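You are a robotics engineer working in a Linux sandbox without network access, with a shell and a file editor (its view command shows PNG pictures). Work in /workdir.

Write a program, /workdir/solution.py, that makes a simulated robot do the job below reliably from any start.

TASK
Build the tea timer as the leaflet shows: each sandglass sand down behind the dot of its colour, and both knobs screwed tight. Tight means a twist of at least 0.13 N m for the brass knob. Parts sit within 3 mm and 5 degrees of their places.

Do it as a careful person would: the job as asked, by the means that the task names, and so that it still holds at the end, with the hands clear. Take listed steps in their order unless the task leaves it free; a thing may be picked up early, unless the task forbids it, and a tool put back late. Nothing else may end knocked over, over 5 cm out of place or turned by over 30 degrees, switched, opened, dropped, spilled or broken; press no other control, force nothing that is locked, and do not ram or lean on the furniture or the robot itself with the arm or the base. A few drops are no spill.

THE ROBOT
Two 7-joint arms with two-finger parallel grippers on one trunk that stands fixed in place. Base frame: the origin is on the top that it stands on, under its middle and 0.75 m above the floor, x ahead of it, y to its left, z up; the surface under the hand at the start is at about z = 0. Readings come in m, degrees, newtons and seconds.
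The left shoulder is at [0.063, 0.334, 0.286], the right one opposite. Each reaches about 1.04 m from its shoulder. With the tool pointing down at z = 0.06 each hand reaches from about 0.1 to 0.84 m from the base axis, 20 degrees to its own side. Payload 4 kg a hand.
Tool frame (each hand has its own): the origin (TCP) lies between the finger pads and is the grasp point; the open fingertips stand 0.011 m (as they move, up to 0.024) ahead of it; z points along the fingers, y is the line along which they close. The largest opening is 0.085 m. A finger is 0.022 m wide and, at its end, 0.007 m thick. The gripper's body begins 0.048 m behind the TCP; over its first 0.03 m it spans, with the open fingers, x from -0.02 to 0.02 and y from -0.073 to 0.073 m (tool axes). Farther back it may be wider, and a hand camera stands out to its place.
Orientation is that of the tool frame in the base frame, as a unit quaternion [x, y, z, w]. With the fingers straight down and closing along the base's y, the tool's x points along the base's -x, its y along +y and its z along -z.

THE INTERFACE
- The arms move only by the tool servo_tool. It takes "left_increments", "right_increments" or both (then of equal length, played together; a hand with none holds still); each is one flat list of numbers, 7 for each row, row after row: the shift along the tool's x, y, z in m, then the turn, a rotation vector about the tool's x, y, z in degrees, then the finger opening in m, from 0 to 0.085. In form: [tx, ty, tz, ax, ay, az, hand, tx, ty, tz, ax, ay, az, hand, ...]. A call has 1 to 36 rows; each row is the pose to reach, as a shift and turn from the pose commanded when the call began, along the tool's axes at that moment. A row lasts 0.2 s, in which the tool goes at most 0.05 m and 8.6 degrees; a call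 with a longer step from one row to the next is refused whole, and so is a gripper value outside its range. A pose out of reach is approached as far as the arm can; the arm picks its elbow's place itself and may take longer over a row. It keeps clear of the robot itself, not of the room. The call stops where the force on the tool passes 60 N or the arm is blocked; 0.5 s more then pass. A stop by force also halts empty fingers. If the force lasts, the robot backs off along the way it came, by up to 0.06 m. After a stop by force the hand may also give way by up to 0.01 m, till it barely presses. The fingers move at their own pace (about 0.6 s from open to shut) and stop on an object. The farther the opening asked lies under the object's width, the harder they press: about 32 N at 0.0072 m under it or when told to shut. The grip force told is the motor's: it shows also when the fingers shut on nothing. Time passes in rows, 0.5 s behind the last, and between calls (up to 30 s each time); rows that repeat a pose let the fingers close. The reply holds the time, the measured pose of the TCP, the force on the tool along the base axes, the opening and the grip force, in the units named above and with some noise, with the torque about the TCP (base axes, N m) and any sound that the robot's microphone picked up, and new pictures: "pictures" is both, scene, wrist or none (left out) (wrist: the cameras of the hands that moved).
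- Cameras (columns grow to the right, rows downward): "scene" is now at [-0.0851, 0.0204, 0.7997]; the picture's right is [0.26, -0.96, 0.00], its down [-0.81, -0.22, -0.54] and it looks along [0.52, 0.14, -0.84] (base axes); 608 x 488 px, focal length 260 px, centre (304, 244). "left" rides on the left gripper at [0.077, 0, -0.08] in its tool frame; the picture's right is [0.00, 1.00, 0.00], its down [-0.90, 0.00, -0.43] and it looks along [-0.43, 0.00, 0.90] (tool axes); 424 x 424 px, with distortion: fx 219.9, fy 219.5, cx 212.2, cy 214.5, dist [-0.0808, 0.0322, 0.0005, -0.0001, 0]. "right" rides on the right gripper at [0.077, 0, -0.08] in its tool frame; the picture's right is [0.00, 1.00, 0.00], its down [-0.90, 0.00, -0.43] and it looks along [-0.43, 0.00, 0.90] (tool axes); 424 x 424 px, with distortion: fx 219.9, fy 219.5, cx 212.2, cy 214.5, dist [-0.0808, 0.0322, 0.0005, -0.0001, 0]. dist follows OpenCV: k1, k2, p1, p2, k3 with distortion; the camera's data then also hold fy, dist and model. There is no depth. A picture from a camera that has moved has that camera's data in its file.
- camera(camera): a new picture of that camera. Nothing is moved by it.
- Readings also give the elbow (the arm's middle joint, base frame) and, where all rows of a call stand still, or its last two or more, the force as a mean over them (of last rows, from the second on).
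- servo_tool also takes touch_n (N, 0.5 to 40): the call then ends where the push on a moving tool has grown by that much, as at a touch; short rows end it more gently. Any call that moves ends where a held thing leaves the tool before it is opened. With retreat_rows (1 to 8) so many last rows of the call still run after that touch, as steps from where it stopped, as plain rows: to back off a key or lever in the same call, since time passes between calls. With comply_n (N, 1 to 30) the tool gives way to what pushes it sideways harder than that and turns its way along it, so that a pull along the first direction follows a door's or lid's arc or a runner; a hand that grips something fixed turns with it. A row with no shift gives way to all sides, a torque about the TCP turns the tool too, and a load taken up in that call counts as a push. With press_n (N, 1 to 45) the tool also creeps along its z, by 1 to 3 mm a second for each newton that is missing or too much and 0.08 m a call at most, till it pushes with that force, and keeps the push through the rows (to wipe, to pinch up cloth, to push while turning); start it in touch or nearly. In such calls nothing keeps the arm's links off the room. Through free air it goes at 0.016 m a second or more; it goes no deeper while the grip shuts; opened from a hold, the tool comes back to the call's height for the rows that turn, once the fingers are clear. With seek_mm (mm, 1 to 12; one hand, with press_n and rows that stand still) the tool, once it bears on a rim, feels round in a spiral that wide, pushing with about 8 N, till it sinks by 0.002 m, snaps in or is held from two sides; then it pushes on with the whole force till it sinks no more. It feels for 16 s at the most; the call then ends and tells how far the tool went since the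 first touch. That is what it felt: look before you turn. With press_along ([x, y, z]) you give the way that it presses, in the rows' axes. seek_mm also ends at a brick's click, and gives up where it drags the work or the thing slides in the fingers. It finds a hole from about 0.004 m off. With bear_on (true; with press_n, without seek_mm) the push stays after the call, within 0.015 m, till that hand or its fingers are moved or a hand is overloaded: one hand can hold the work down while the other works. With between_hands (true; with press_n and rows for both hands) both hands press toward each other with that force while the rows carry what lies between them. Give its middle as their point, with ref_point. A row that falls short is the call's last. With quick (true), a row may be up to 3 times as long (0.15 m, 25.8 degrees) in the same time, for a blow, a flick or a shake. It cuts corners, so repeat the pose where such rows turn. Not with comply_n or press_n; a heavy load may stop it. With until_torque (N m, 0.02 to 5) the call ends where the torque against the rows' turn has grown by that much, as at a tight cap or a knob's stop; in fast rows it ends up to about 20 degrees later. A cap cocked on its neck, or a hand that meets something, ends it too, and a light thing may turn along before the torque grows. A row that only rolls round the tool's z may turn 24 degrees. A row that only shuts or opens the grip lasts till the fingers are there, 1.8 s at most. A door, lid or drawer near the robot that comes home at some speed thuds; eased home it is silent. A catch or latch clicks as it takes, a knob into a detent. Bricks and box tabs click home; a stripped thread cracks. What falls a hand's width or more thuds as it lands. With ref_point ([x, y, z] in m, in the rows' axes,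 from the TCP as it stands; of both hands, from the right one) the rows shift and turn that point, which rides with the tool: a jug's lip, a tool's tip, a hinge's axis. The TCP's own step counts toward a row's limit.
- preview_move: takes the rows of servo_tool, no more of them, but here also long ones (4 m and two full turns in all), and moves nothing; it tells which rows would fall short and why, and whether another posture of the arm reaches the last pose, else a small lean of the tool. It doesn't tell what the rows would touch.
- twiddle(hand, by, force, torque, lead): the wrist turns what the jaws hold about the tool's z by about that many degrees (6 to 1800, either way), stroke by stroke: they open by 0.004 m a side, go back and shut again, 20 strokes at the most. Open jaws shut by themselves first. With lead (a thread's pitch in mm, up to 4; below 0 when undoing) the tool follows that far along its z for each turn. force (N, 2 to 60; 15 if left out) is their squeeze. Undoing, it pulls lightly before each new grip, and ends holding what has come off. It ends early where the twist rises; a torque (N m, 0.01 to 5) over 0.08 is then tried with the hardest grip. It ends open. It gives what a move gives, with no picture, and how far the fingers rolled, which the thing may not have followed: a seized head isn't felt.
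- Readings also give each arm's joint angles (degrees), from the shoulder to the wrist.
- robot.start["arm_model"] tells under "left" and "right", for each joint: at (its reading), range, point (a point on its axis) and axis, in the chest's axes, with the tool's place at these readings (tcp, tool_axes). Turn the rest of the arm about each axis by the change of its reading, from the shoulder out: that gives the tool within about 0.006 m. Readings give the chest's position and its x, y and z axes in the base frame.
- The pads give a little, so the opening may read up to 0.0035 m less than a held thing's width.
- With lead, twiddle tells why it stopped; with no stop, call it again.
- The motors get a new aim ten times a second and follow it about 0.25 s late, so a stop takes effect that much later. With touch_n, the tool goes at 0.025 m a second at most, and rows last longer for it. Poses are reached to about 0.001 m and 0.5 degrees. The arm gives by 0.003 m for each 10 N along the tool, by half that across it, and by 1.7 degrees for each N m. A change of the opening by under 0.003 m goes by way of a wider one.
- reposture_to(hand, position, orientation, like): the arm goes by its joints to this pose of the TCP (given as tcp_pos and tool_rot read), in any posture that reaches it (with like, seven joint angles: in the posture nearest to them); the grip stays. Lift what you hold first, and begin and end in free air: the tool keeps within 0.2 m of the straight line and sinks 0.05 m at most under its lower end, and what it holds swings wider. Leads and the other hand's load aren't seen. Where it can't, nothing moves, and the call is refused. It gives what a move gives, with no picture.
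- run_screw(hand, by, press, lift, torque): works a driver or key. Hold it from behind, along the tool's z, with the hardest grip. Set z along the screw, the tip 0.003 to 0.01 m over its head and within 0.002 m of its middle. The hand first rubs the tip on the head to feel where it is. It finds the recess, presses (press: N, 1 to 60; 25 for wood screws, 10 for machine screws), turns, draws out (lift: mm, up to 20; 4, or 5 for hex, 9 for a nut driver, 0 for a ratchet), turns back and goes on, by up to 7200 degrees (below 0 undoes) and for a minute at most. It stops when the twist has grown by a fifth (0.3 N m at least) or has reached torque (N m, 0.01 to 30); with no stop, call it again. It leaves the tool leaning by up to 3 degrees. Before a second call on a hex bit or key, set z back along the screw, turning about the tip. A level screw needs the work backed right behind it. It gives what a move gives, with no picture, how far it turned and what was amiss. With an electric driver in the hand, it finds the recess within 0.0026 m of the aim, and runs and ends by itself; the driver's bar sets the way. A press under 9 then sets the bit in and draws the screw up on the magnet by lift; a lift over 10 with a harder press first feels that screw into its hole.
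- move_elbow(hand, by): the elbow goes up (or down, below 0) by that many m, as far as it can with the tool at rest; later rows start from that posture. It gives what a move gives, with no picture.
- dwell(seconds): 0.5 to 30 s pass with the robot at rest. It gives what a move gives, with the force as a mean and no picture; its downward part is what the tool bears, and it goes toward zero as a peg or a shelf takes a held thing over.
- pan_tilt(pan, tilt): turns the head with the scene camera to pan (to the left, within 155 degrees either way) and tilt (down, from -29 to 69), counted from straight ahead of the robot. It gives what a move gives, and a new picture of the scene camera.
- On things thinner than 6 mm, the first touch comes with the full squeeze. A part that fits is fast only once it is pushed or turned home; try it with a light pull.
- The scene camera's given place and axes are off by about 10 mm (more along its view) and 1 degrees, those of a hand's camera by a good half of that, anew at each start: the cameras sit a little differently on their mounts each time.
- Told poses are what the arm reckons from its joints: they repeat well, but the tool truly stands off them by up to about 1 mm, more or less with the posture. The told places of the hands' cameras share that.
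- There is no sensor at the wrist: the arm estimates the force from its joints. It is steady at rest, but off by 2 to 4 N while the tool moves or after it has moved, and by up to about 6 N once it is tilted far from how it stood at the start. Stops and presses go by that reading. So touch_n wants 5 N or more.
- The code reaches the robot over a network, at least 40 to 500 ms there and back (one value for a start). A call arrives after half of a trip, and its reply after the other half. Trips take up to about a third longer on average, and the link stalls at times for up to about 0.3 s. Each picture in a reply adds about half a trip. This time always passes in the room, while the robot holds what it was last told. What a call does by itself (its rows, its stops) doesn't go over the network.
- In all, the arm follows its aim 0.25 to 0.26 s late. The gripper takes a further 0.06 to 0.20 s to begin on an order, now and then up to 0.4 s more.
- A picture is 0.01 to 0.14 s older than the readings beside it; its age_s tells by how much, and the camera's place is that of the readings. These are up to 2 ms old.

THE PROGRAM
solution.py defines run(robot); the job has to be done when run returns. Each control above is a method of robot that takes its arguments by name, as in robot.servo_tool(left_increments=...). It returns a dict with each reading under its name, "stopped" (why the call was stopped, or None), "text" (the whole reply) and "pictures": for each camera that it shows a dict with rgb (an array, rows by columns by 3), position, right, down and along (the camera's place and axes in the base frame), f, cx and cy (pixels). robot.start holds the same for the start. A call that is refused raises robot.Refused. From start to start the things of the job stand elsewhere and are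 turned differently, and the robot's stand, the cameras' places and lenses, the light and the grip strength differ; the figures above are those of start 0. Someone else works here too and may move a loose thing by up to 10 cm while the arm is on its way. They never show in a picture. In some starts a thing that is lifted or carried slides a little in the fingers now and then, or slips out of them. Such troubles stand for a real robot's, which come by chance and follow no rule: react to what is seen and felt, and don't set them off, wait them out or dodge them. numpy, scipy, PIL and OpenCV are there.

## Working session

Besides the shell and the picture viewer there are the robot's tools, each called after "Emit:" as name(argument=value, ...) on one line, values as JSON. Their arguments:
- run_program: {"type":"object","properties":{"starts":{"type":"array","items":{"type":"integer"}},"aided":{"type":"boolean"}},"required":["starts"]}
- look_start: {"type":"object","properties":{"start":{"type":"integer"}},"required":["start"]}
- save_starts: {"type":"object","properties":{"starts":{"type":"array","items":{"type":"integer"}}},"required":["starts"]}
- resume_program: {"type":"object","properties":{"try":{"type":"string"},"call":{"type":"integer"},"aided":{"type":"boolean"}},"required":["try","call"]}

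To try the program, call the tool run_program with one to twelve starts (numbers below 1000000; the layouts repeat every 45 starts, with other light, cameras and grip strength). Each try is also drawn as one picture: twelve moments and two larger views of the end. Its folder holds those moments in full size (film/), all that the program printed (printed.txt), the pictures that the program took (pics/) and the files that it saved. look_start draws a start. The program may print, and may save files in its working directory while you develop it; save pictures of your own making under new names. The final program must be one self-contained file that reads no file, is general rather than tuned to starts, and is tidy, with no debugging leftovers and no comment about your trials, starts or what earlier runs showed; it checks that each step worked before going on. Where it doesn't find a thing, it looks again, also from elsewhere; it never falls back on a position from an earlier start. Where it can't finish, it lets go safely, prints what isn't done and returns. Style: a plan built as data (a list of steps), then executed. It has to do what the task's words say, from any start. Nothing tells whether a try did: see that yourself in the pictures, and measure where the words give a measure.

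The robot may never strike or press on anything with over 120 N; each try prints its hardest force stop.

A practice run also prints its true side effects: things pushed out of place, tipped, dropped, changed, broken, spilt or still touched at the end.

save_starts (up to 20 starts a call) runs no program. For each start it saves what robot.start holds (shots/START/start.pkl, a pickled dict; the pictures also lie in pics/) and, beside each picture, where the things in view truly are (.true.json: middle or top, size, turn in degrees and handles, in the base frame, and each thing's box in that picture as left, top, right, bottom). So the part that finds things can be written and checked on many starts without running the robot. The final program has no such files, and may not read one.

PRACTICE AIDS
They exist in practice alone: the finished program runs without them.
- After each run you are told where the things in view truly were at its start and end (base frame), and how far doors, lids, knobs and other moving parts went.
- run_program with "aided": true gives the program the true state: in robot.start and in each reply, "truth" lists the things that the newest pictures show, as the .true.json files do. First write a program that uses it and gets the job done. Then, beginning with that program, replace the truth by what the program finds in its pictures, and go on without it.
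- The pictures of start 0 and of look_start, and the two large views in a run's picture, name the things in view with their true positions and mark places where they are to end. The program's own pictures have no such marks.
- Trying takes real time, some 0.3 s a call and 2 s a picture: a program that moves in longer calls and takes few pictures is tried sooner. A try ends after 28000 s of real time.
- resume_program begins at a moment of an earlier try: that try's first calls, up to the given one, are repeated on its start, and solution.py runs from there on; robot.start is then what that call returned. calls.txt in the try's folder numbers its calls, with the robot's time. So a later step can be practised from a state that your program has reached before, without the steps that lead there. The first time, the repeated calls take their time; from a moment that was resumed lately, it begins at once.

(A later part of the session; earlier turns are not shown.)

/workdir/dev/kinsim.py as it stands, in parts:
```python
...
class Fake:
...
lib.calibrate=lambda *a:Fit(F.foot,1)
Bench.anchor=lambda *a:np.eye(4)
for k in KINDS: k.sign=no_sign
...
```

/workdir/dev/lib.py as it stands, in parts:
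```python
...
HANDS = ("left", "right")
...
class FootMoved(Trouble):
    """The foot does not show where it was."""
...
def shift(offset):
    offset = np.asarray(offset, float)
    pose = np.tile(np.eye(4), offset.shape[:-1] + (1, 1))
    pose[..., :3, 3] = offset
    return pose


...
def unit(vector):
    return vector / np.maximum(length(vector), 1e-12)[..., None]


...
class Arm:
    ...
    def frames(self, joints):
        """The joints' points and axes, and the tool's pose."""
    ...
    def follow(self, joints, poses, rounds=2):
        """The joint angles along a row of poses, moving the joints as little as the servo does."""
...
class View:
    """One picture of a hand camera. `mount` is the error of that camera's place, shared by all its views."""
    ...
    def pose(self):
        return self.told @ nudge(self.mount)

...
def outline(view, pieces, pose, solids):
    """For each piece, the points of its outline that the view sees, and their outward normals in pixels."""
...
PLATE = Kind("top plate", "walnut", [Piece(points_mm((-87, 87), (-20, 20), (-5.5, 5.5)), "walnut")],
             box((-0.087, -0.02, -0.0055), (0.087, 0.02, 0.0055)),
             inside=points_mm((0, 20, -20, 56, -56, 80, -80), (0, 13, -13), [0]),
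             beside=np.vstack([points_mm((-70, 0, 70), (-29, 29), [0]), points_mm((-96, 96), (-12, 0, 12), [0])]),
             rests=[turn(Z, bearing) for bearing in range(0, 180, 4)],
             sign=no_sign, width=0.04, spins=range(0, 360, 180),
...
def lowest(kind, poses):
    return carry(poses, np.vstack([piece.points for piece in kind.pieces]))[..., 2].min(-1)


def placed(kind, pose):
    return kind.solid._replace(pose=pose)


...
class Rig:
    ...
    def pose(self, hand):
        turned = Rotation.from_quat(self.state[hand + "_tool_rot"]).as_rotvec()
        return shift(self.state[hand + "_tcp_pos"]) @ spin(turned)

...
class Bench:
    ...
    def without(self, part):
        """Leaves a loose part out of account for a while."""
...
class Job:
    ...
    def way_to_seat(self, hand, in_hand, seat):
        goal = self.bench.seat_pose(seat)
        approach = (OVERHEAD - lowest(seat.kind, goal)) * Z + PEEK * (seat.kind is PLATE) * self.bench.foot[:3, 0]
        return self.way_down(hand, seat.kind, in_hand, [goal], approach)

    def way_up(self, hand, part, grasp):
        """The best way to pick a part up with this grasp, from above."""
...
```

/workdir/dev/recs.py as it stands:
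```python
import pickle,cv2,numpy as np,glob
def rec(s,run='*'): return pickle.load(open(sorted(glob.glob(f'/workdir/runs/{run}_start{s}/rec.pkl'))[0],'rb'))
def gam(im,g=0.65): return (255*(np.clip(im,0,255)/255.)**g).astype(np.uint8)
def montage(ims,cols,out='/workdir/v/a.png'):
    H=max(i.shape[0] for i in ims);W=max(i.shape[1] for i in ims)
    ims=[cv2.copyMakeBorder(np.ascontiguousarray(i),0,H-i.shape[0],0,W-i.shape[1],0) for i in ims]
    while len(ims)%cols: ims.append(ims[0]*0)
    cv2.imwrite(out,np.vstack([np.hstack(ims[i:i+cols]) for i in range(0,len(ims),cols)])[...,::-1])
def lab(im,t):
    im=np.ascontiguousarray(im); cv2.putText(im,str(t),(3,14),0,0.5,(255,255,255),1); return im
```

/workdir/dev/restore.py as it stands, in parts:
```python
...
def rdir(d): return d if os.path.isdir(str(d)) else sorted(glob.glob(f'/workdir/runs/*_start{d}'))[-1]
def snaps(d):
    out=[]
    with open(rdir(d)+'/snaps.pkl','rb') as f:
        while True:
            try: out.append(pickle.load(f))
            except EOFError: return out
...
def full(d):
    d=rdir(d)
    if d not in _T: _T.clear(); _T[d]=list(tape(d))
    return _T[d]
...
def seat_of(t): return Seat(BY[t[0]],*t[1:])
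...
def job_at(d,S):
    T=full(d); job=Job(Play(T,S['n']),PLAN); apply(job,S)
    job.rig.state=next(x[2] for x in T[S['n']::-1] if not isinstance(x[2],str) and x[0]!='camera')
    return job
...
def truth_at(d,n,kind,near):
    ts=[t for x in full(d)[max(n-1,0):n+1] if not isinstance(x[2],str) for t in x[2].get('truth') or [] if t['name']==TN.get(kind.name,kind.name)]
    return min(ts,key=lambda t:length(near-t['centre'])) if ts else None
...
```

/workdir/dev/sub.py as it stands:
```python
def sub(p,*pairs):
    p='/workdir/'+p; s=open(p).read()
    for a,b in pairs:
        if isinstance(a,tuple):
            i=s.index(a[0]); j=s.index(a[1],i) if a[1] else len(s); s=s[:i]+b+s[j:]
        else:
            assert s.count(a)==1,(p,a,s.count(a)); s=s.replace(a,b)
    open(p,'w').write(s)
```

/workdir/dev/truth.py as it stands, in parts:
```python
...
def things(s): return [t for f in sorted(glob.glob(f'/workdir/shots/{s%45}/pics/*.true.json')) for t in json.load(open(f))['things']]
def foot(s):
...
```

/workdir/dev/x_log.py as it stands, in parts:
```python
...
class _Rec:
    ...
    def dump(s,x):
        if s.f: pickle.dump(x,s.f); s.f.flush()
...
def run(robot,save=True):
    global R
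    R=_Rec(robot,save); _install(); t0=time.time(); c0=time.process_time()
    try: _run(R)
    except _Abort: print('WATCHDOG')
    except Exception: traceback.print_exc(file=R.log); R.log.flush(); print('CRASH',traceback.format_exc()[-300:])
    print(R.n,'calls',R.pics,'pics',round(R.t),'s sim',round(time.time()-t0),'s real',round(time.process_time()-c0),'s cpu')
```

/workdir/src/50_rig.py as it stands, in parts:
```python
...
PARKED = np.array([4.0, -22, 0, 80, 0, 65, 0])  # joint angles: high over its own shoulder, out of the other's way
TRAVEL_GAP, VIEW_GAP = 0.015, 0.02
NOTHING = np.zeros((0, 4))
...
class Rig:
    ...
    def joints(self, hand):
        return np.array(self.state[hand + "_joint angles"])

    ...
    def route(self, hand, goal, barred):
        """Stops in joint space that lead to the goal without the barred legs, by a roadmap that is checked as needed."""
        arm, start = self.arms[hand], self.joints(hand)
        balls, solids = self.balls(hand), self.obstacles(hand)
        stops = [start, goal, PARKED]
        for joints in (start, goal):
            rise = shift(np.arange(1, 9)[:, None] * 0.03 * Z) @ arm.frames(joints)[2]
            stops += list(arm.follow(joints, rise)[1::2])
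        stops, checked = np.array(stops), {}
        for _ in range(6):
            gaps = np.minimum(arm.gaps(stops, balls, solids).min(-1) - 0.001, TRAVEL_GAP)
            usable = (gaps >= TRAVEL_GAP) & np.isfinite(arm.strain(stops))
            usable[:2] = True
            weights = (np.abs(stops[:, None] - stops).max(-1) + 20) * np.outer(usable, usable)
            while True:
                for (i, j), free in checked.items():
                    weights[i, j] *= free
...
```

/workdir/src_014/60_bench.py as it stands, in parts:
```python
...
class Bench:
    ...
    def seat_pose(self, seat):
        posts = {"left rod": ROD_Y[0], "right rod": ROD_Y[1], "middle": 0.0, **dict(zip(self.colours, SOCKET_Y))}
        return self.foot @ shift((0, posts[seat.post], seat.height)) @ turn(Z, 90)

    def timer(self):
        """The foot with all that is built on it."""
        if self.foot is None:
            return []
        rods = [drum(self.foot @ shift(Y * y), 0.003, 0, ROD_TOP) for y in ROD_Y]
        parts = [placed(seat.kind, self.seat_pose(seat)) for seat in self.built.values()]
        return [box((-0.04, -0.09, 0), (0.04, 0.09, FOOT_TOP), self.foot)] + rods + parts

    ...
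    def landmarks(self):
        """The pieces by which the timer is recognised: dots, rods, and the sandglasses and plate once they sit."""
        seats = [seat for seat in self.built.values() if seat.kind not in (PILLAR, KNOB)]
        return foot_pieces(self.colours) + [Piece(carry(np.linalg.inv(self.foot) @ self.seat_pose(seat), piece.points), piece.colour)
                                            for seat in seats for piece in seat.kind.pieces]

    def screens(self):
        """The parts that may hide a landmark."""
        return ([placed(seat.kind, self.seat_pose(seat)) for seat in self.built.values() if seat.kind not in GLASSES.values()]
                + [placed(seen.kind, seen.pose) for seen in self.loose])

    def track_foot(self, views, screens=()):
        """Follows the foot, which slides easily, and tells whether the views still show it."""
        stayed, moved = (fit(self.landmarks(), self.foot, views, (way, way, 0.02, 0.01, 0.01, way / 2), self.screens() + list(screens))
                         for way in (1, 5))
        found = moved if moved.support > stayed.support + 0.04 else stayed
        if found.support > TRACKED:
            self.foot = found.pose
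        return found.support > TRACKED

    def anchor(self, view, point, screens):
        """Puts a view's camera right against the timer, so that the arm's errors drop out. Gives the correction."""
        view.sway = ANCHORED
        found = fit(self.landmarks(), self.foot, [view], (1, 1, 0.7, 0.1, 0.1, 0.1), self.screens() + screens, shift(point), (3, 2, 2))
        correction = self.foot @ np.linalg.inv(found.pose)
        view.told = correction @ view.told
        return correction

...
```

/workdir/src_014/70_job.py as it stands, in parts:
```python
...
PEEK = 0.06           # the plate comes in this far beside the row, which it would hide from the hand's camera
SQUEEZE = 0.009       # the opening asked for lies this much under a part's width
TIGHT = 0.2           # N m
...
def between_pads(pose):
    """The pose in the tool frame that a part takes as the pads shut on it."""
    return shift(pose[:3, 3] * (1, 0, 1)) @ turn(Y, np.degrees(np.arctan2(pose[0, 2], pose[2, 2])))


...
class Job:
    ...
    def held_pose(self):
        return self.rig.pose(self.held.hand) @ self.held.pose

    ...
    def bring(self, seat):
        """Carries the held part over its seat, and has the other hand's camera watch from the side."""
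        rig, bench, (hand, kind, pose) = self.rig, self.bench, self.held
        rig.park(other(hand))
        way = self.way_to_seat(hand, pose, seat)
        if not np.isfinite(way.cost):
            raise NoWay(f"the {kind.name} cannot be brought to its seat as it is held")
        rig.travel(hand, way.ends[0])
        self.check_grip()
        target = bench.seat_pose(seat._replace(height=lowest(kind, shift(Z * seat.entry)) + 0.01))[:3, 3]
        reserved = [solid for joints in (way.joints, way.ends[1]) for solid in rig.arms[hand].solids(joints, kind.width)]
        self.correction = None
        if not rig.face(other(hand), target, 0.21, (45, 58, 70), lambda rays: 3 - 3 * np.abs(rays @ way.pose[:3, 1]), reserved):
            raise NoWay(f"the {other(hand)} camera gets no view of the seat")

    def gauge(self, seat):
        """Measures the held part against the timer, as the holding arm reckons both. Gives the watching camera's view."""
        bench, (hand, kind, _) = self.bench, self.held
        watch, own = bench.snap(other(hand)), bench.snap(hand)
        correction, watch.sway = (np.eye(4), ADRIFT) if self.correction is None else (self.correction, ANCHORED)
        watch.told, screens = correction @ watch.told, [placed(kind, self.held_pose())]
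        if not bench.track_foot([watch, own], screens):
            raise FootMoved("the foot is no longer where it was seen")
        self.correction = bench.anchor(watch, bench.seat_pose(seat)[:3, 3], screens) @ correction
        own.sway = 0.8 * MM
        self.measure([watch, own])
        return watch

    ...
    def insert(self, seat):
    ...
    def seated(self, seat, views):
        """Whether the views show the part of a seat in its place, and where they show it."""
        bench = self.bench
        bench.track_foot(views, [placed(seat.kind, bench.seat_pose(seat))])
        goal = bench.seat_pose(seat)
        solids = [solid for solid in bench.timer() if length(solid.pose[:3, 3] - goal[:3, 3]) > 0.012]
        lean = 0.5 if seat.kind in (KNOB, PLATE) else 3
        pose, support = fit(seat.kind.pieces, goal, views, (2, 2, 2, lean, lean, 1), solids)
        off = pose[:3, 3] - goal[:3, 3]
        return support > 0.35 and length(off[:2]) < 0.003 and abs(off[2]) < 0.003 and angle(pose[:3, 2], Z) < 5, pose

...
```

```bash
cd /workdir && cat /tmp/ks1.txt | cut -c1-330; python - <<'E'
import sys; sys.path.insert(0,'dev')
from sub import sub
sub('src/60_bench.py',
('''    def track_foot(self, views, screens=()):''','''    def shows_foot(self, views, screens):
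        """Whether enough of the timer's outline is open to the views to measure it by."""
        lines = [line for view in views for line in outline(view, self.landmarks(), self.foot, self.screens() + screens)]
        return sum(len(points) for points, _, _ in lines) > 40 * len(views)

    def track_foot(self, views, screens=()):'''))
sub('src/70_job.py',
('''        if not bench.track_foot([watch, own], screens):
            raise FootMoved("the foot is no longer where it was seen")
        self.correction = bench.anchor(watch, bench.seat_pose(seat)[:3, 3], screens) @ correction
''','''        if bench.shows_foot([watch, own], screens):
            if not bench.track_foot([watch, own], screens):
                raise FootMoved("the foot is no longer where it was seen")
            self.correction = bench.anchor(watch, bench.seat_pose(seat)[:3, 3], screens) @ correction
'''),
('''        bench = self.bench
        bench.track_foot(views, [placed(seat.kind, bench.seat_pose(seat))])
''','''        bench, screens = self.bench, [placed(seat.kind, self.bench.seat_pose(seat))]
        if bench.shows_foot(views, screens):
            bench.track_foot(views, screens)
'''),
('''        target = bench.seat_pose(seat._replace(height=lowest(kind, shift(Z * seat.entry)) + 0.01))[:3, 3]
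''','''        watched = UNDER_PLATE if kind is PLATE else lowest(kind, shift(Z * seat.entry)) + 0.01
        target = bench.seat_pose(seat._replace(height=watched))[:3, 3]
'''),
('''SQUEEZE = ''','''UNDER_PLATE = 0.08    # the height at which a camera at the side looks past the plate and the fingers that hold it
SQUEEZE = '''))
E
cd dev; cat > t39.py <<'E'
"""cache the gauges (sequence replay of foot and anchor) for experiments on measure"""
from restore import *
rawV=View.__init__
def vi(s,p,m,g): rawV(s,p,m,g); s.args=(p,m.copy(),g)
View.__init__=vi
for d in sys.argv[1:]:
    SS=snaps(d); job=None; out=[]
    for i,S in enumerate(SS):
        if S['name']=='bring':
            fresh=not(job and job.held and out and any(s['name']=='insert' and s['n']==S['n'] for s in SS) and out[-1]['kind']==S['held'][1] and not any(s['name']=='fetch' and out[-1]['G'][-1]['n']<s['n']<=S['n'] for s in SS))
            job=job_at(d,S); job.correction=None; h,k,p=job.held
            if fresh: out.append(dict(d=d,hand=h,kind=k.name,pose=between_pads(p),seat=S['seat'],G=[]))
        if S['name']!='gauge': continue
        J=job_at(d,S); job.rig.state=J.rig.state; job.rig.robot.n=S['n']; seat=seat_of(S['seat']); b=job.bench; job.held=J.held
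        got=[]; Job.measure=lambda s,v:got.extend(v)
        try: job.gauge(seat)
        except Trouble as e: print(d,S['n'],e); continue
        P=job.held_pose(); t=truth_at(d,S['n']+2,seat.kind,P[:3,3]); ft=[t for x in full(d)[S['n']+1:S['n']+3] for t in x[2]['truth'] if 'foot' in t['name']]
        out[-1]['G'].append(dict(n=S['n'],views=[(v.args,v.told,v.sway) for v in got],tool=job.rig.pose(job.held.hand),timer=[tuple(s) for s in b.timer()],truth=t,fe=(b.foot[:3,3]-np.array(ft[0]['centre'])*(1,1,0)) if ft else None))
    pickle.dump(out,open(f'/workdir/dev/cache/g_{os.path.basename(rdir(d))}.pkl','wb'))
E
mkdir -p cache; cd ..; python build.py dev/x_log.py; cd dev;  export OMP_NUM_THREADS=1; python t39.py 74 109 157 201 256 17 & python t39.py 307 331 385 406 458; wait; du -sh cache; cat /tmp/ks1.txt | wc -l
```

```text
0 | gr r0:0.4 w21/70/55 | ye r90:6.3 PASS 0.4+0.2 w30/45/0 | re r20:1.2 w25/58/25 | pi l20:1.6 w25/45/20 | pi l0:0.5 w25/70/60 | to l0:1.4 w21/70/80 | br l20:1.4 w30/70/55 | br l0:0.4 w30/70/70 || 285c 708s 17cpu
1 | gr r0:0.5 w21/70/55 | ye r20:1.3 w25/58/10 | re r72:7.7 PASS 0.3+0.4 w30/45/35 | pi r0:1.0 w21/70/40 | pi l0:0.4 w25/70/60 | to l0:1.0 w21/70/80 | br l20:1.4 w25/45/45 | br l0:0.5 N w21/70/70 || 275c 688s 18cpu
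2 | gr r0:0.4 w21/70/55 | ye r0:0.4 w25/58/10 | re r0:0.6 w25/58/25 | pi l0:1.0 w25/58/40 | pi l0:0.5 w25/70/60 | to l0:0.9 w21/70/80 | br l0:0.6 w21/70/50 | br l0:0.6 w21/70/50 || 270c 672s 15cpu
3 | gr r0:0.4 w21/70/55 | ye r0:1.4 w30/58/70 | re r55:10.7 PASS 0.4+0.2 w21/58/20 | pi l20:1.6 w25/45/20 | pi l0:0.5 w25/70/60 | to l0:1.4 w21/70/80 | br l20:1.4 w30/70/55 | br l0:0.5 w30/70/70 || 290c 724s 18cpu
4 | gr r0:0.5 w21/70/55 | ye r20:1.3 w25/58/10 | re r20:1.6 w25/58/25 | pi r0:0.7 w25/70/40 | pi l0:0.5 w25/70/60 | to l0:1.5 w21/70/80 | br l108:6.5 PASS 0.6+1.7 w21/70/70 | br l0:0.5 w21/70/50 || 268c 674s 15cpu
5 | gr r0:0.4 w21/70/55 | ye r0:0.5 w25/58/10 | re r90:6.3 PASS 0.4+0.4 N w30/45/15 | pi l0:1.0 w25/45/15 | pi l0:0.5 w25/70/60 | to l0:0.9 w21/70/80 | br l0:0.7 w21/70/55 | br l0:0.5 w21/70/50 || 266c 680s 17cpu
6 | gr r0:0.5 w30/58/55 | ye r20:1.4 w25/58/5 | re r20:1.6 w25/58/25 | pi r0:1.0 w21/70/65 | pi l0:0.9 w25/70/60 | to l15:1.9 w30/45/60 | br l20:1.7 w25/45/45 | br l0:0.6 w21/45/65 || 261c 671s 15cpu
7 | gr r0:0.4 w21/70/55 | ye r0:0.6 w25/58/10 | re r0:1.1 w30/58/55 | pi l20:1.7 w21/45/40 | pi l0:0.5 w25/70/60 | to l15:2.7 w21/70/80 | br l0:1.2 w21/70/55 | br l0:0.5 w30/70/70 || 280c 699s 14cpu
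8 | gr r20:1.3 w21/58/10 | ye r20:1.4 w25/58/10 | re r20:1.6 w25/58/25 | pi r0:0.7 w25/70/40 | pi l0:0.5 w25/70/60 | to l0:1.5 w21/70/80 | br l20:1.4 w21/58/60 | br l0:0.5 w21/70/35 || 266c 673s 15cpu
9 | gr r0:0.4 w25/70/45 | ye r0:0.7 w25/58/10 | re r90:6.3 PASS 0.6+0.4 w30/45/15 | pi l0:0.5 w25/58/40 | pi l20:1.7 w25/70/60 | to l0:1.2 w25/70/80 | br l0:0.5 w21/58/70 | br l0:0.5 w21/70/50 || 258c 684s 15cpu
10 | gr r0:0.4 w21/70/55 | ye r0:0.7 w25/58/10 | re r0:0.6 w25/70/55 | pi l0:1.1 w25/58/40 | pi l0:0.6 w25/70/60 | to l0:0.9 w21/70/80 | br l0:2.0 w21/70/50 | br l0:0.5 w21/70/50 || 261c 664s 13cpu
11 | gr r0:0.4 w21/70/55 | ye r0:0.6 w30/58/55 | re r90:6.3 PASS 0.3+0.4 w30/45/25 | pi l20:1.2 w21/45/40 | pi l0:0.5 w25/70/60 | to l0:2.6 w21/70/80 | br l20:1.4 N N w30/70/70 | br l0:0.5 w30/70/70 || 288c 737s 15cpu
12 | gr r0:0.4 w21/70/55 | ye r0:0.6 w30/58/55 | re r20:1.2 w30/45/55 | pi l20:1.2 w21/45/40 | pi l0:0.5 w25/70/60 | to l0:1.1 w21/70/80 | br l0:1.2 w21/70/50 | br l0:0.5 w30/70/70 || 278c 699s 12cpu
13 | gr r0:0.4 w25/70/45 | ye r0:0.7 w25/58/10 | re r0:1.2 w25/70/55 | pi l0:0.5 w25/58/40 | pi l0:0.7 w25/70/60 | to l0:0.9 w21/70/80 | br l0:0.6 w21/70/65 | br l0:0.6 w21/58/75 || 257c 661s 12cpu
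14 | gr r0:0.4 w21/70/55 | ye r0:0.4 w25/58/10 | re r0:0.6 w25/58/40 | pi l0:1.1 w25/58/40 | pi l0:0.5 w25/70/60 | to l0:0.9 w21/70/80 | br l0:0.7 w21/70/55 | br l0:0.5 w21/70/50 || 263c 653s 12cpu
15 | gr r0:0.4 w21/70/55 | ye r90:6.3 PASS 0.4+0.3 w30/45/30 | re r0:0.6 w25/58/25 | pi l0:1.0 w25/58/40 | pi l0:0.5 w25/70/60 | to l0:0.9 w21/70/80 | br l0:0.7 w21/70/55 | br l0:0.5 w21/70/50 || 273c 687s 13cpu
16 | gr r0:0.4 w21/70/55 | ye r0:0.4 w25/58/25 | re r0:0.6 w25/58/25 | pi l0:1.0 w25/58/40 | pi l0:0.5 w25/70/60 | to l0:3.6 w21/70/80 | br r0:2.5 w21/70/70 | br l0:0.4 w21/70/50 || 259c 662s 12cpu
17 | gr l35:4.3 w25/45/60 | ye l20:1.1 w25/45/45 | re r20:1.5 w30/45/35 | pi l0:0.5 w25/58/40 | pi l20:1.8 w25/70/60 | to l30:8.6 PASS 1.0+0.4 N [T1 the left arm has no free way.] | to r15:8.4 [T2 the hands cannot pass the top plate between them.] | to r15:7.9 [T3 the hands cannot pass the top plate between them.] | to r15:7.9 [
18 | gr r0:0.4 w21/70/55 | ye r0:0.9 w25/70/70 | re r0:0.4 w25/70/55 | pi r0:1.0 w21/70/65 | pi l0:0.4 w25/70/60 | to l0:1.0 w21/70/80 | br l0:1.2 w21/70/65 | br l0:0.5 N w21/70/70 || 268c 654s 17cpu
19 [T1 no hand can take the green sandglass as it lies.] | ye r0:0.5 w25/70/30 | re r90:6.4 PASS 0.6+0.4 w30/45/15 | gr r90:6.3 PASS 0.7+0.4 w30/45/5 | pi l0:1.0 w25/58/40 | pi l0:0.5 w25/70/60 | to l0:0.9 w21/70/80 | br l0:1.4 w21/70/55 | br l0:0.5 w21/70/50 || 285c 751s 20cpu
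20 | gr r0:0.5 w21/70/55 | ye l72:9.5 PASS 0.3+0.3 w25/58/70 | re r20:1.6 w25/58/25 | pi r0:1.9 w25/70/45 | pi l0:1.0 w25/70/45 | to l0:2.4 w30/70/80 | br l20:1.7 w25/45/45 | br l0:0.6 w21/45/65 || 274c 678s 18cpu
21 | gr r90:6.3 PASS 0.3+0.4 w30/45/5 | ye r0:0.5 w25/58/10 | re r0:0.6 w25/58/55 | pi l0:1.0 w25/58/40 | pi l0:0.5 w25/70/60 | to l0:0.9 w21/70/80 | br l0:0.7 w21/70/50 | br r55:5.8 w21/58/25 || 269c 702s 15cpu
22 | gr r90:6.3 PASS 0.4+0.4 w21/58/55 | ye r0:0.6 w25/58/10 | re r70:9.4 PASS 0.3+1.6 w30/45/25 | pi l20:1.2 w21/45/40 | pi l0:0.5 w25/70/60 | to l0:1.7 w21/70/80 | br l0:1.2 w21/70/55 | br l0:0.5 w30/70/70 || 288c 737s 18cpu
23 | gr r0:0.4 w21/70/55 | ye r0:0.6 w25/58/10 | re r0:1.6 w30/58/55 | pi l20:1.2 w21/45/40 | pi l0:0.5 w25/70/60 | to l0:4.2 w21/70/80 | br l0:1.2 w21/70/55 | br l0:0.5 w30/70/70 || 271c 677s 14cpu
24 | gr l108:9.5 PASS 0.7+0.2 w21/70/55 | ye r20:1.4 w25/58/10 | re r20:1.6 w25/58/25 | pi r0:0.8 w21/70/40 | pi l0:0.5 w25/70/60 | to l0:1.5 w21/70/80 | br l20:1.4 w21/58/60 | br l0:0.5 w21/70/35 || 267c 684s 15cpu
26 | gr l35:2.9 w25/45/45 | ye r0:0.5 w25/58/10 | re r0:0.6 w25/58/55 | pi l0:1.0 w25/58/40 | pi l0:0.5 w25/70/60 | to l0:0.9 w21/70/80 | br l0:0.7 w21/70/50 | br l55:4.0 w21/58/30 || 266c 695s 13cpu
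25 | gr l0:0.6 w30/45/5 | ye r90:7.9 PASS 0.5+0.4 w25/45/70 N | re r90:6.3 PASS 0.6+0.3 w21/58/75 | pi l20:1.4 w25/45/0 | pi l20:1.6 w21/58/60 | to l0:1.3 w21/70/80 | br l0:1.4 N w25/70/50 | br l20:1.5 w25/70/45 || 313c 789s 20cpu
27 | gr r0:0.4 w21/70/55 | ye r0:0.5 w25/58/10 | re r0:0.6 w25/58/25 | pi l0:1.0 w25/58/40 | pi l0:0.5 w25/70/60 | to l0:0.9 w21/70/80 | br l0:0.7 w21/58/70 | br l0:0.5 w21/70/50 || 259c 648s 23cpu
28 | gr r0:0.5 w21/70/55 | ye r0:0.5 w25/58/10 | re r0:0.6 w25/70/55 | pi l0:1.0 w25/58/40 | pi l0:0.4 w25/70/60 | to l0:0.8 w21/70/80 | br l0:0.7 w21/70/50 | br l0:0.5 w21/70/50 || 259c 648s 26cpu
29 | gr r0:0.4 w25/70/55 | ye r0:0.8 w25/58/10 | re r0:0.6 w25/58/40 | pi l0:1.1 w25/58/40 | pi l0:0.5 w25/70/60 | to l0:0.9 w21/70/80 | br l0:0.7 w21/70/50 | br l0:0.5 w21/70/50 || 259c 652s 27cpu
30 | gr r0:0.5 w21/70/55 | ye r20:1.3 w25/58/10 | re r90:6.4 PASS 0.4+0.3 N w30/45/20 | pi r0:0.5 w21/70/40 | pi l0:0.5 w25/70/60 | to l0:1.5 w21/70/80 | br r0:1.2 w21/70/70 | br l0:0.5 w25/70/30 || 265c 666s 32cpu
31 | gr l0:0.6 w30/45/5 | ye r0:0.5 w25/58/10 | re r0:0.6 w25/58/55 | pi l20:1.2 w25/45/20 | pi l0:0.7 w25/70/60 | to l0:0.9 w21/70/80 | br l72:7.3 [T1 the hands cannot pass the brass knob between them.] | br l90:7.1 PASS 0.1+2.4 w21/58/55 | br l0:0.8 w21/70/50 || 291c 752s 37cpu
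32 | gr r0:0.4 w21/70/55 | ye r20:1.4 w25/58/5 | re r0:0.6 w25/58/25 | pi l20:1.6 w25/45/20 | pi l0:0.5 w25/70/60 | to l0:1.4 w21/70/80 | br l20:1.4 w30/70/55 | br l0:0.4 w30/70/70 || 276c 704s 34cpu
33 | gr r90:6.8 PASS 0.3+0.4 w30/45/20 | ye r0:0.6 w25/58/25 | re r0:1.1 w25/58/25 | pi l20:1.2 w21/45/40 | pi l0:1.2 w25/70/60 | to l0:0.9 w21/70/80 | br l0:1.2 w21/70/50 | br l0:0.5 w30/70/70 || 281c 709s 36cpu
34 | gr r0:0.4 w21/70/55 | ye r20:1.4 w25/58/10 | re r0:0.5 w25/58/25 | pi r20:1.6 w25/45/15 | pi l0:0.4 w25/70/60 | to l0:1.0 w21/70/80 | br l20:1.9 w25/45/45 | br l0:0.6 N w21/70/70 || 261c 652s 35cpu
35 | gr r0:0.4 w21/70/55 | ye r0:1.0 w25/70/70 | re r0:0.5 w25/70/55 | pi r0:1.1 w25/70/40 | pi l0:0.4 w25/70/60 | to l0:1.0 w21/70/80 | br l0:1.2 w21/70/40 | br l0:0.4 N w21/70/70 || 265c 662s 32cpu
36 | gr r0:0.4 w21/70/55 | ye r0:0.4 w25/58/25 | re r0:0.6 w25/70/55 | pi l20:1.2 w25/45/20 | pi l0:1.6 w25/70/60 | to l0:0.9 w21/70/80 | br l20:1.9 w21/70/10 | br l0:0.5 w21/70/50 || 271c 696s 33cpu
37 | gr r0:0.6 w21/58/25 | ye r90:6.2 PASS 0.4+0.4 w30/45/10 | re r90:6.3 PASS 0.6+0.4 w30/45/15 | pi l0:0.9 w25/58/40 | pi l20:1.8 w30/70/45 | to l15:5.8 w30/58/20 | br l20:1.5 w30/70/70 | br l0:0.5 w21/58/75 || 286c 762s 34cpu
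38 | gr r90:6.9 PASS 0.4+0.4 w30/45/5 | ye r0:0.4 w25/58/10 | re r90:6.2 PASS 0.6+0.4 N w30/45/15 | pi l0:1.0 w25/58/40 | pi l0:0.5 w25/70/60 | to l0:0.8 w21/70/80 | br l0:0.7 w21/70/50 | br l0:0.5 w21/70/50 || 280c 715s 32cpu
39 | gr r72:7.8 PASS 0.8+0.3 w30/45/5 | ye r0:1.4 w25/58/10 | re r20:1.2 w30/45/5 | pi l20:1.4 w25/45/0 | pi l20:1.6 w21/58/60 | to l0:0.9 w21/70/80 | br l0:0.5 w21/58/70 | br l20:1.5 w25/70/0 || 305c 786s 19cpu
40 | gr r90:6.3 PASS 0.6+0.4 w21/58/55 | ye r0:1.3 w25/58/40 | re r20:1.7 w25/58/40 | pi l0:0.9 w25/58/40 | pi l20:1.7 w30/70/45 | to l15:2.5 w30/58/20 | br l20:1.5 w30/70/70 | br l0:0.6 w21/58/75 || 284c 762s 16cpu
42 | gr r0:0.4 w21/58/25 | ye r0:0.7 w25/58/10 | re r0:1.2 w25/70/55 | pi l0:0.5 w25/58/40 | pi l20:1.7 w25/70/60 | to l0:0.9 w21/70/80 | br l0:0.5 w21/70/35 | br l0:1.5 w21/70/50 || 263c 685s 14cpu
41 | gr r0:0.5 w21/70/55 | ye r0:0.5 w25/58/25 | re r0:0.6 w25/70/55 | pi l0:1.1 w25/58/40 | pi l0:0.7 w25/70/60 | to l0:0.9 w21/70/80 | br l72:7.3 [T1 the hands cannot pass the brass knob between them.] | br l90:7.1 PASS 0.1+2.4 w21/58/55 | br l0:0.8 w21/70/50 || 299c 752s 16cpu
43 | gr r0:0.5 w21/70/25 | ye r0:0.7 w25/58/10 | re r0:1.2 w25/58/25 | pi l0:0.5 w25/58/40 | pi r20:1.7 w25/45/0 | to l0:0.9 w21/70/80 | br l0:0.5 w21/70/50 | br l0:1.0 w21/70/50 || 260c 658s 13cpu
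44 | gr r0:1.4 w21/70/25 | ye r72:6.9 PASS 0.5+0.1 w30/45/10 | re r20:1.5 w30/45/35 | pi l0:0.5 w25/58/40 | pi l20:1.9 w25/70/60 | to l0:2.5 w21/70/80 | br l0:0.5 w25/58/50 | br l20:1.6 w21/70/35 || 297c 756s 15cpu
1636 lines
313M	cache
45
```

```bash
cd /workdir/dev && grep "^17" /tmp/ks1.txt; cat t35.py; cat draw.py | head -40; python - <<'E'
import truth
for s in (17,37,31,41):
  print(s,truth.foot(s)); seen=set()
  for t in truth.things(s):
    if any(k in t['name'] for k in('pillar','plate','knob','board')) and str(t['centre']) not in seen: seen.add(str(t['centre'])); print('  ',t['name'],t['centre'],t.get('tilt'),t.get('yaw'))
E
```

```text
17 | gr l35:4.3 w25/45/60 | ye l20:1.1 w25/45/45 | re r20:1.5 w30/45/35 | pi l0:0.5 w25/58/40 | pi l20:1.8 w25/70/60 | to l30:8.6 PASS 1.0+0.4 N [T1 the left arm has no free way.] | to r15:8.4 [T2 the hands cannot pass the top plate between them.] | to r15:7.9 [T3 the hands cannot pass the top plate between them.] | to r15:7.9 [
import kinsim,sys; from kinsim import *; from draw import draw; from recs import montage
ims=[]
class Stop(BaseException): pass
def route(s,h,g):
    try: return rr(s,h,g)
    except NoWay:
        a=s.arms[h]; so=s.obstacles(h); b=s.balls(h)
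        for q in(s.joints(h),g):
            G=np.array([a.gaps(q,b,[x]).min() for x in so]); print(h,q.round(),'min gap',G.min().round(3),G.argmin(),len(so),'ball',a.gaps(q,b,so).argmin(),'strain',a.strain(q))
        ims.append(draw(s,[(h,s.joints(h),(255,0,0)),(h,g,(0,160,0)),(other(h),s.joints(other(h)),(0,0,255))],s.stand+s.scenery(),str(n))); raise Stop
Rig.route=route
for n in map(int,sys.argv[1:]):
    kinsim.F=F=Fake(n); kinsim.out=[]
    try: run(F)
    except Stop: print(n,kinsim.out)
montage(ims,len(ims))
from lib import *
from recs import montage,lab
def draw(rig,arms,solids,t=''):
    """arms: list of (hand,joints,colour); top view (x up, y left) and front view"""
    ims=[]
    for ax in(0,1):
        im=np.full((420,560,3),255,np.uint8); sc=400
        P=(lambda p:(int(280-p[1]*sc),int(340-p[0]*sc))) if ax==0 else (lambda p:(int(280-p[1]*sc),int(400-p[2]*sc)))
        for so in solids:
            if np.max(so.half)>0.9 and so.pose[2,3]<0: continue
            c=np.array(list(itertools.product((-1,1),repeat=3)))*so.half
            ring=np.array([(np.cos(a),np.sin(a),0) for a in np.arange(0,6.28,0.4)])*so.radius
            pts=carry(so.pose,(c[:,None]+ring).reshape(-1,3))
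            cv2.polylines(im,[cv2.convexHull(np.array([P(p) for p in pts]))],True,(150,150,150),max(1,int(2*so.pad*sc)))
        for h,q,col in arms:
            pts,_,tool=rig.arms[h].frames(q); L=link_centres(pts[1],pts[3],pts[5]); b=hand_balls(0.05)
            for p,r in zip(np.vstack([L,carry(tool,b[:,:3])]),np.r_[LINK_RADII,b[:,3]]): cv2.circle(im,P(p),int(r*sc),col,1)
            cv2.polylines(im,[np.array([P(p) for p in(pts[1],pts[3],pts[5],tool[:3,3])])],False,col,2)
        ims.append(im)
    im=np.vstack(ims); cv2.putText(im,t,(3,14),0,0.45,(0,0,0),1); return im
17 [ 0.245 -0.1    0.   ]
   turned pillar [0.289, -0.278, 0.05] 0 -77.0
   turned pillar [0.308, -0.361, 0.05] 0 -77.0
   walnut top plate [0.184, -0.348, 0.022] 0 -77.0
   brass knob [0.238, -0.29, 0.018] 0 -167.0
   brass knob [0.26, -0.411, 0.018] 0 -87.0
37 [ 0.245 -0.05   0.   ]
   turned pillar [0.296, -0.257, 0.05] 0 -89.0
   turned pillar [0.297, -0.342, 0.05] 0 -89.0
   walnut top plate [0.178, -0.304, 0.022] 0 -89.0
   brass knob [0.276, -0.179, 0.01] 0 -80.0
   brass knob [0.233, -0.305, 0.018] 0 -73.0
31 [0.295 0.    0.   ]
   turned pillar [0.385, -0.181, 0.05] 0 -90.0
   turned pillar [0.386, -0.266, 0.05] 0 -90.0
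   walnut top plate [0.268, -0.227, 0.022] 0 -90.0
   brass knob [0.337, -0.13, 0.013] 90 -180.0
   brass knob [0.325, -0.291, 0.018] 0 -27.0
   sandglass board [0.293, 0.24, 0.008] 0 -88.0
41 [0.295 0.    0.   ]
   turned pillar [0.377, -0.207, 0.05] 0 -100.0
   turned pillar [0.362, -0.29, 0.05] 0 -100.0
   walnut top plate [0.253, -0.229, 0.022] 0 -100.0
   brass knob [0.327, -0.143, 0.013] 90 163.0
   brass knob [0.32, -0.205, 0.018] 0 48.0
   sandglass board [0.316, 0.229, 0.008] 0 -86.0
```

```bash
cd /workdir/dev && sed -i 's/def route(s,h,g):/def route(s,h,g,bar):/; s/return rr(s,h,g)/return rr(s,h,g,bar)/' t35.py && python t35.py 17 | cut -c1-600
```

```text
Traceback (most recent call last):
  File "/workdir/dev/t35.py", line 14, in <module>
    try: run(F)
         ~~~^^^
  File "/workdir/dev/lib.py", line 1624, in run
    step.action(job, step.seat)
    ~~~~~~~~~~~^^^^^^^^^^^^^^^^
  File "/workdir/dev/lib.py", line 1539, in build
    self.insert(seat)
    ~~~~~~~~~~~^^^^^^
  File "/workdir/dev/lib.py", line 1494, in insert
    self.gauge(seat)
    ~~~~~~~~~~^^^^^^
  File "/workdir/dev/lib.py", line 1438, in gauge
    if bench.shows_foot([watch, own], screens):
       ~~~~~~~~~~~~~~~~^^^^^^^^^^^^^^^^^^^^^^^
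  File "/workdir/dev/lib.py", line 1077, in shows_foot
    lines = [line for view in views for line in outline(view, self.landmarks(), self.foot, self.screens() + screens)]
                                                ~~~~~~~^^^^^^^^^^^^^^^^^^^^^^^^^^^^^^^^^^^^^^^^^^^^^^^^^^^^^^^^^^^^^
  File "/workdir/dev/lib.py", line 401, in outline
    shapes = [silhouette(view, piece, pose) for piece in pieces]
              ~~~~~~~~~~^^^^^^^^^^^^^^^^^^^
  File "/workdir/dev/lib.py", line 385, in silhouette
    pixels = view.project(carry(pose, piece.points))
             ^^^^^^^^^^^^
AttributeError: 'V' object has no attribute 'project'
```

View /workdir/v/a.png

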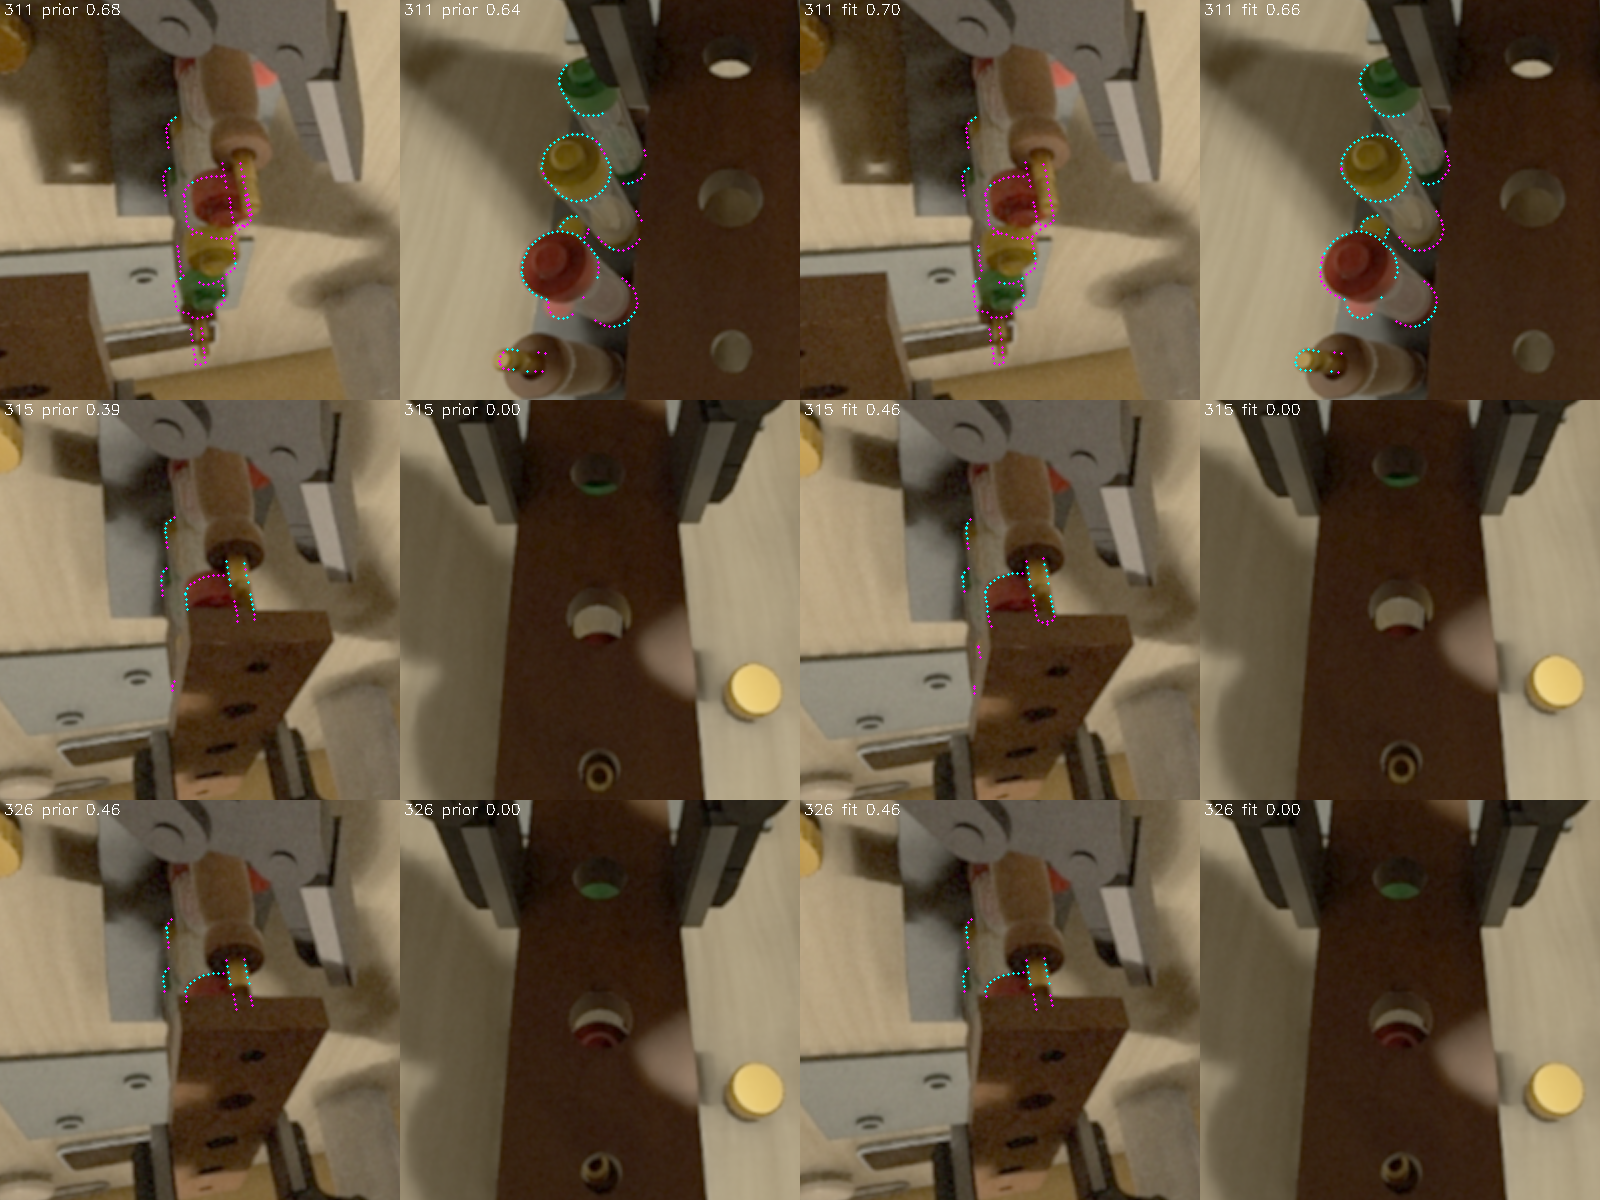

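```bash
cd /workdir/dev && sed -i 's/^Bench.anchor=lambda \*a:np.eye(4)/Bench.anchor=lambda *a:np.eye(4); Bench.shows_foot=lambda *a:True/' kinsim.py && python t35.py 17 | cut -c1-600
```

```text
left [ 47.  55. -59. 100.  88.  44. 109.] min gap 0.012 7 36 ball 55 strain 0.0
left [  34.   10.    0.   83.   -8.   82. -123.] min gap 0.048 6 36 ball 0 strain 0.0
17 ['| gr l35:4.3', 'w25/45/60', '| ye l20:1.1', 'w25/45/45', '| re r20:1.5', 'w30/45/35', '| pi l0:0.5', 'w25/58/40', '| pi l20:1.8', 'w25/70/60', '| to l30:8.6', 'PASS 1.0+0.4']
```

View /workdir/v/a.png

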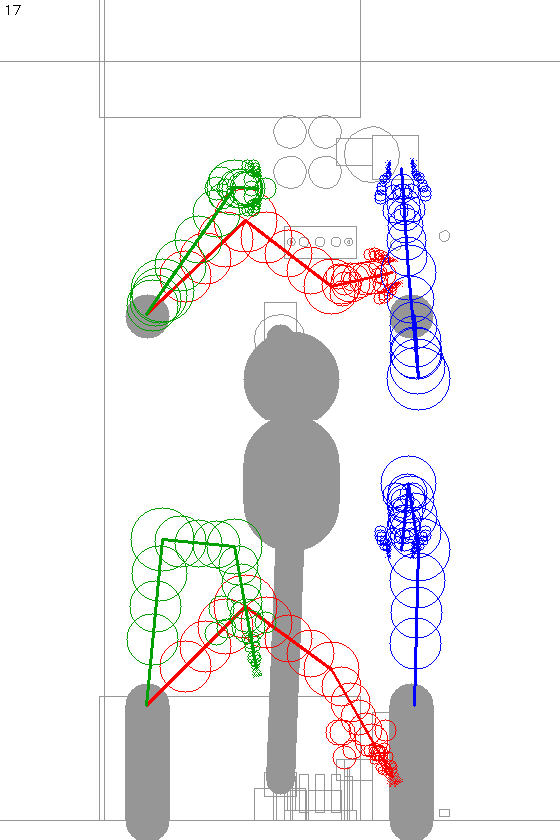

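```bash
cd /workdir && python - <<'E'
import sys; sys.path.insert(0,'dev')
from sub import sub
sub('src/50_rig.py',
('''        for joints in (start, goal):
            rise = shift(np.arange(1, 9)[:, None] * 0.03 * Z) @ arm.frames(joints)[2]
            stops += list(arm.follow(joints, rise)[1::2])
''','''        for joints, way in itertools.product((start, goal), ESCAPES):
            line = shift(np.arange(1, 9)[:, None] * 0.03 * way) @ arm.frames(joints)[2]
            stops += list(arm.follow(joints, line)[[1, 3, 7]])
'''),
('''TRAVEL_GAP, VIEW_GAP''','''ESCAPES = unit(np.array([Z, Z + X, Z - X, Z + Y, Z - Y]))  # the ways in which a hand may get out of a tight spot
TRAVEL_GAP, VIEW_GAP'''))
E
python build.py dev/x_log.py; cd dev; cat > t40.py <<'E'
import kinsim,sys; from kinsim import *
class Stop(BaseException): pass
raw=Job.choose
def choose(s,part,seat):
    if part.kind.name.split()[-1]==sys.argv[2]:
        with s.bench.without(part):
            for g in part.kind.grasps+part.kind.holds:
                for h in HANDS:
                    p=s.way_up(h,part,g)
                    if np.isfinite(p.cost):
                        d=s.way_to_seat(h,np.linalg.inv(g.pose),seat)
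                        print(h,g.cost,(g.pose[:3,3]*1000).round(),round(np.degrees(np.arctan2(g.pose[0,2],-g.pose[2,2]))),'up',round(p.cost,1),p.way.joints.round(),'down',round(d.cost,1))
        print()
    return raw(s,part,seat)
Job.choose=choose
kinsim.F=F=Fake(int(sys.argv[1])); kinsim.out=[]
run(F); print(' '.join(kinsim.out))
E
python t40.py 17 plate | cut -c1-700
```

```text
1637 lines
left 1 [70.  0. 17.] -30 up 4.4 [ 49.  61. -54. 102. 101.  41. -82.] down inf
left 1 [-70.   0.  17.] 30 up 2.6 [ 49.  61. -54. 102. 101.  41.  98.] down inf

| gr l35:4.3 w25/45/60 | ye l20:1.1 w25/45/45 | re r20:1.5 w30/45/35 | pi l0:0.5 w25/58/40 | pi l20:1.8 w25/70/60 | to l30:8.6 PASS 1.0+0.4 w20/87/40 | br l0:0.5 w25/58/50 | br l20:1.6 w21/70/40
```

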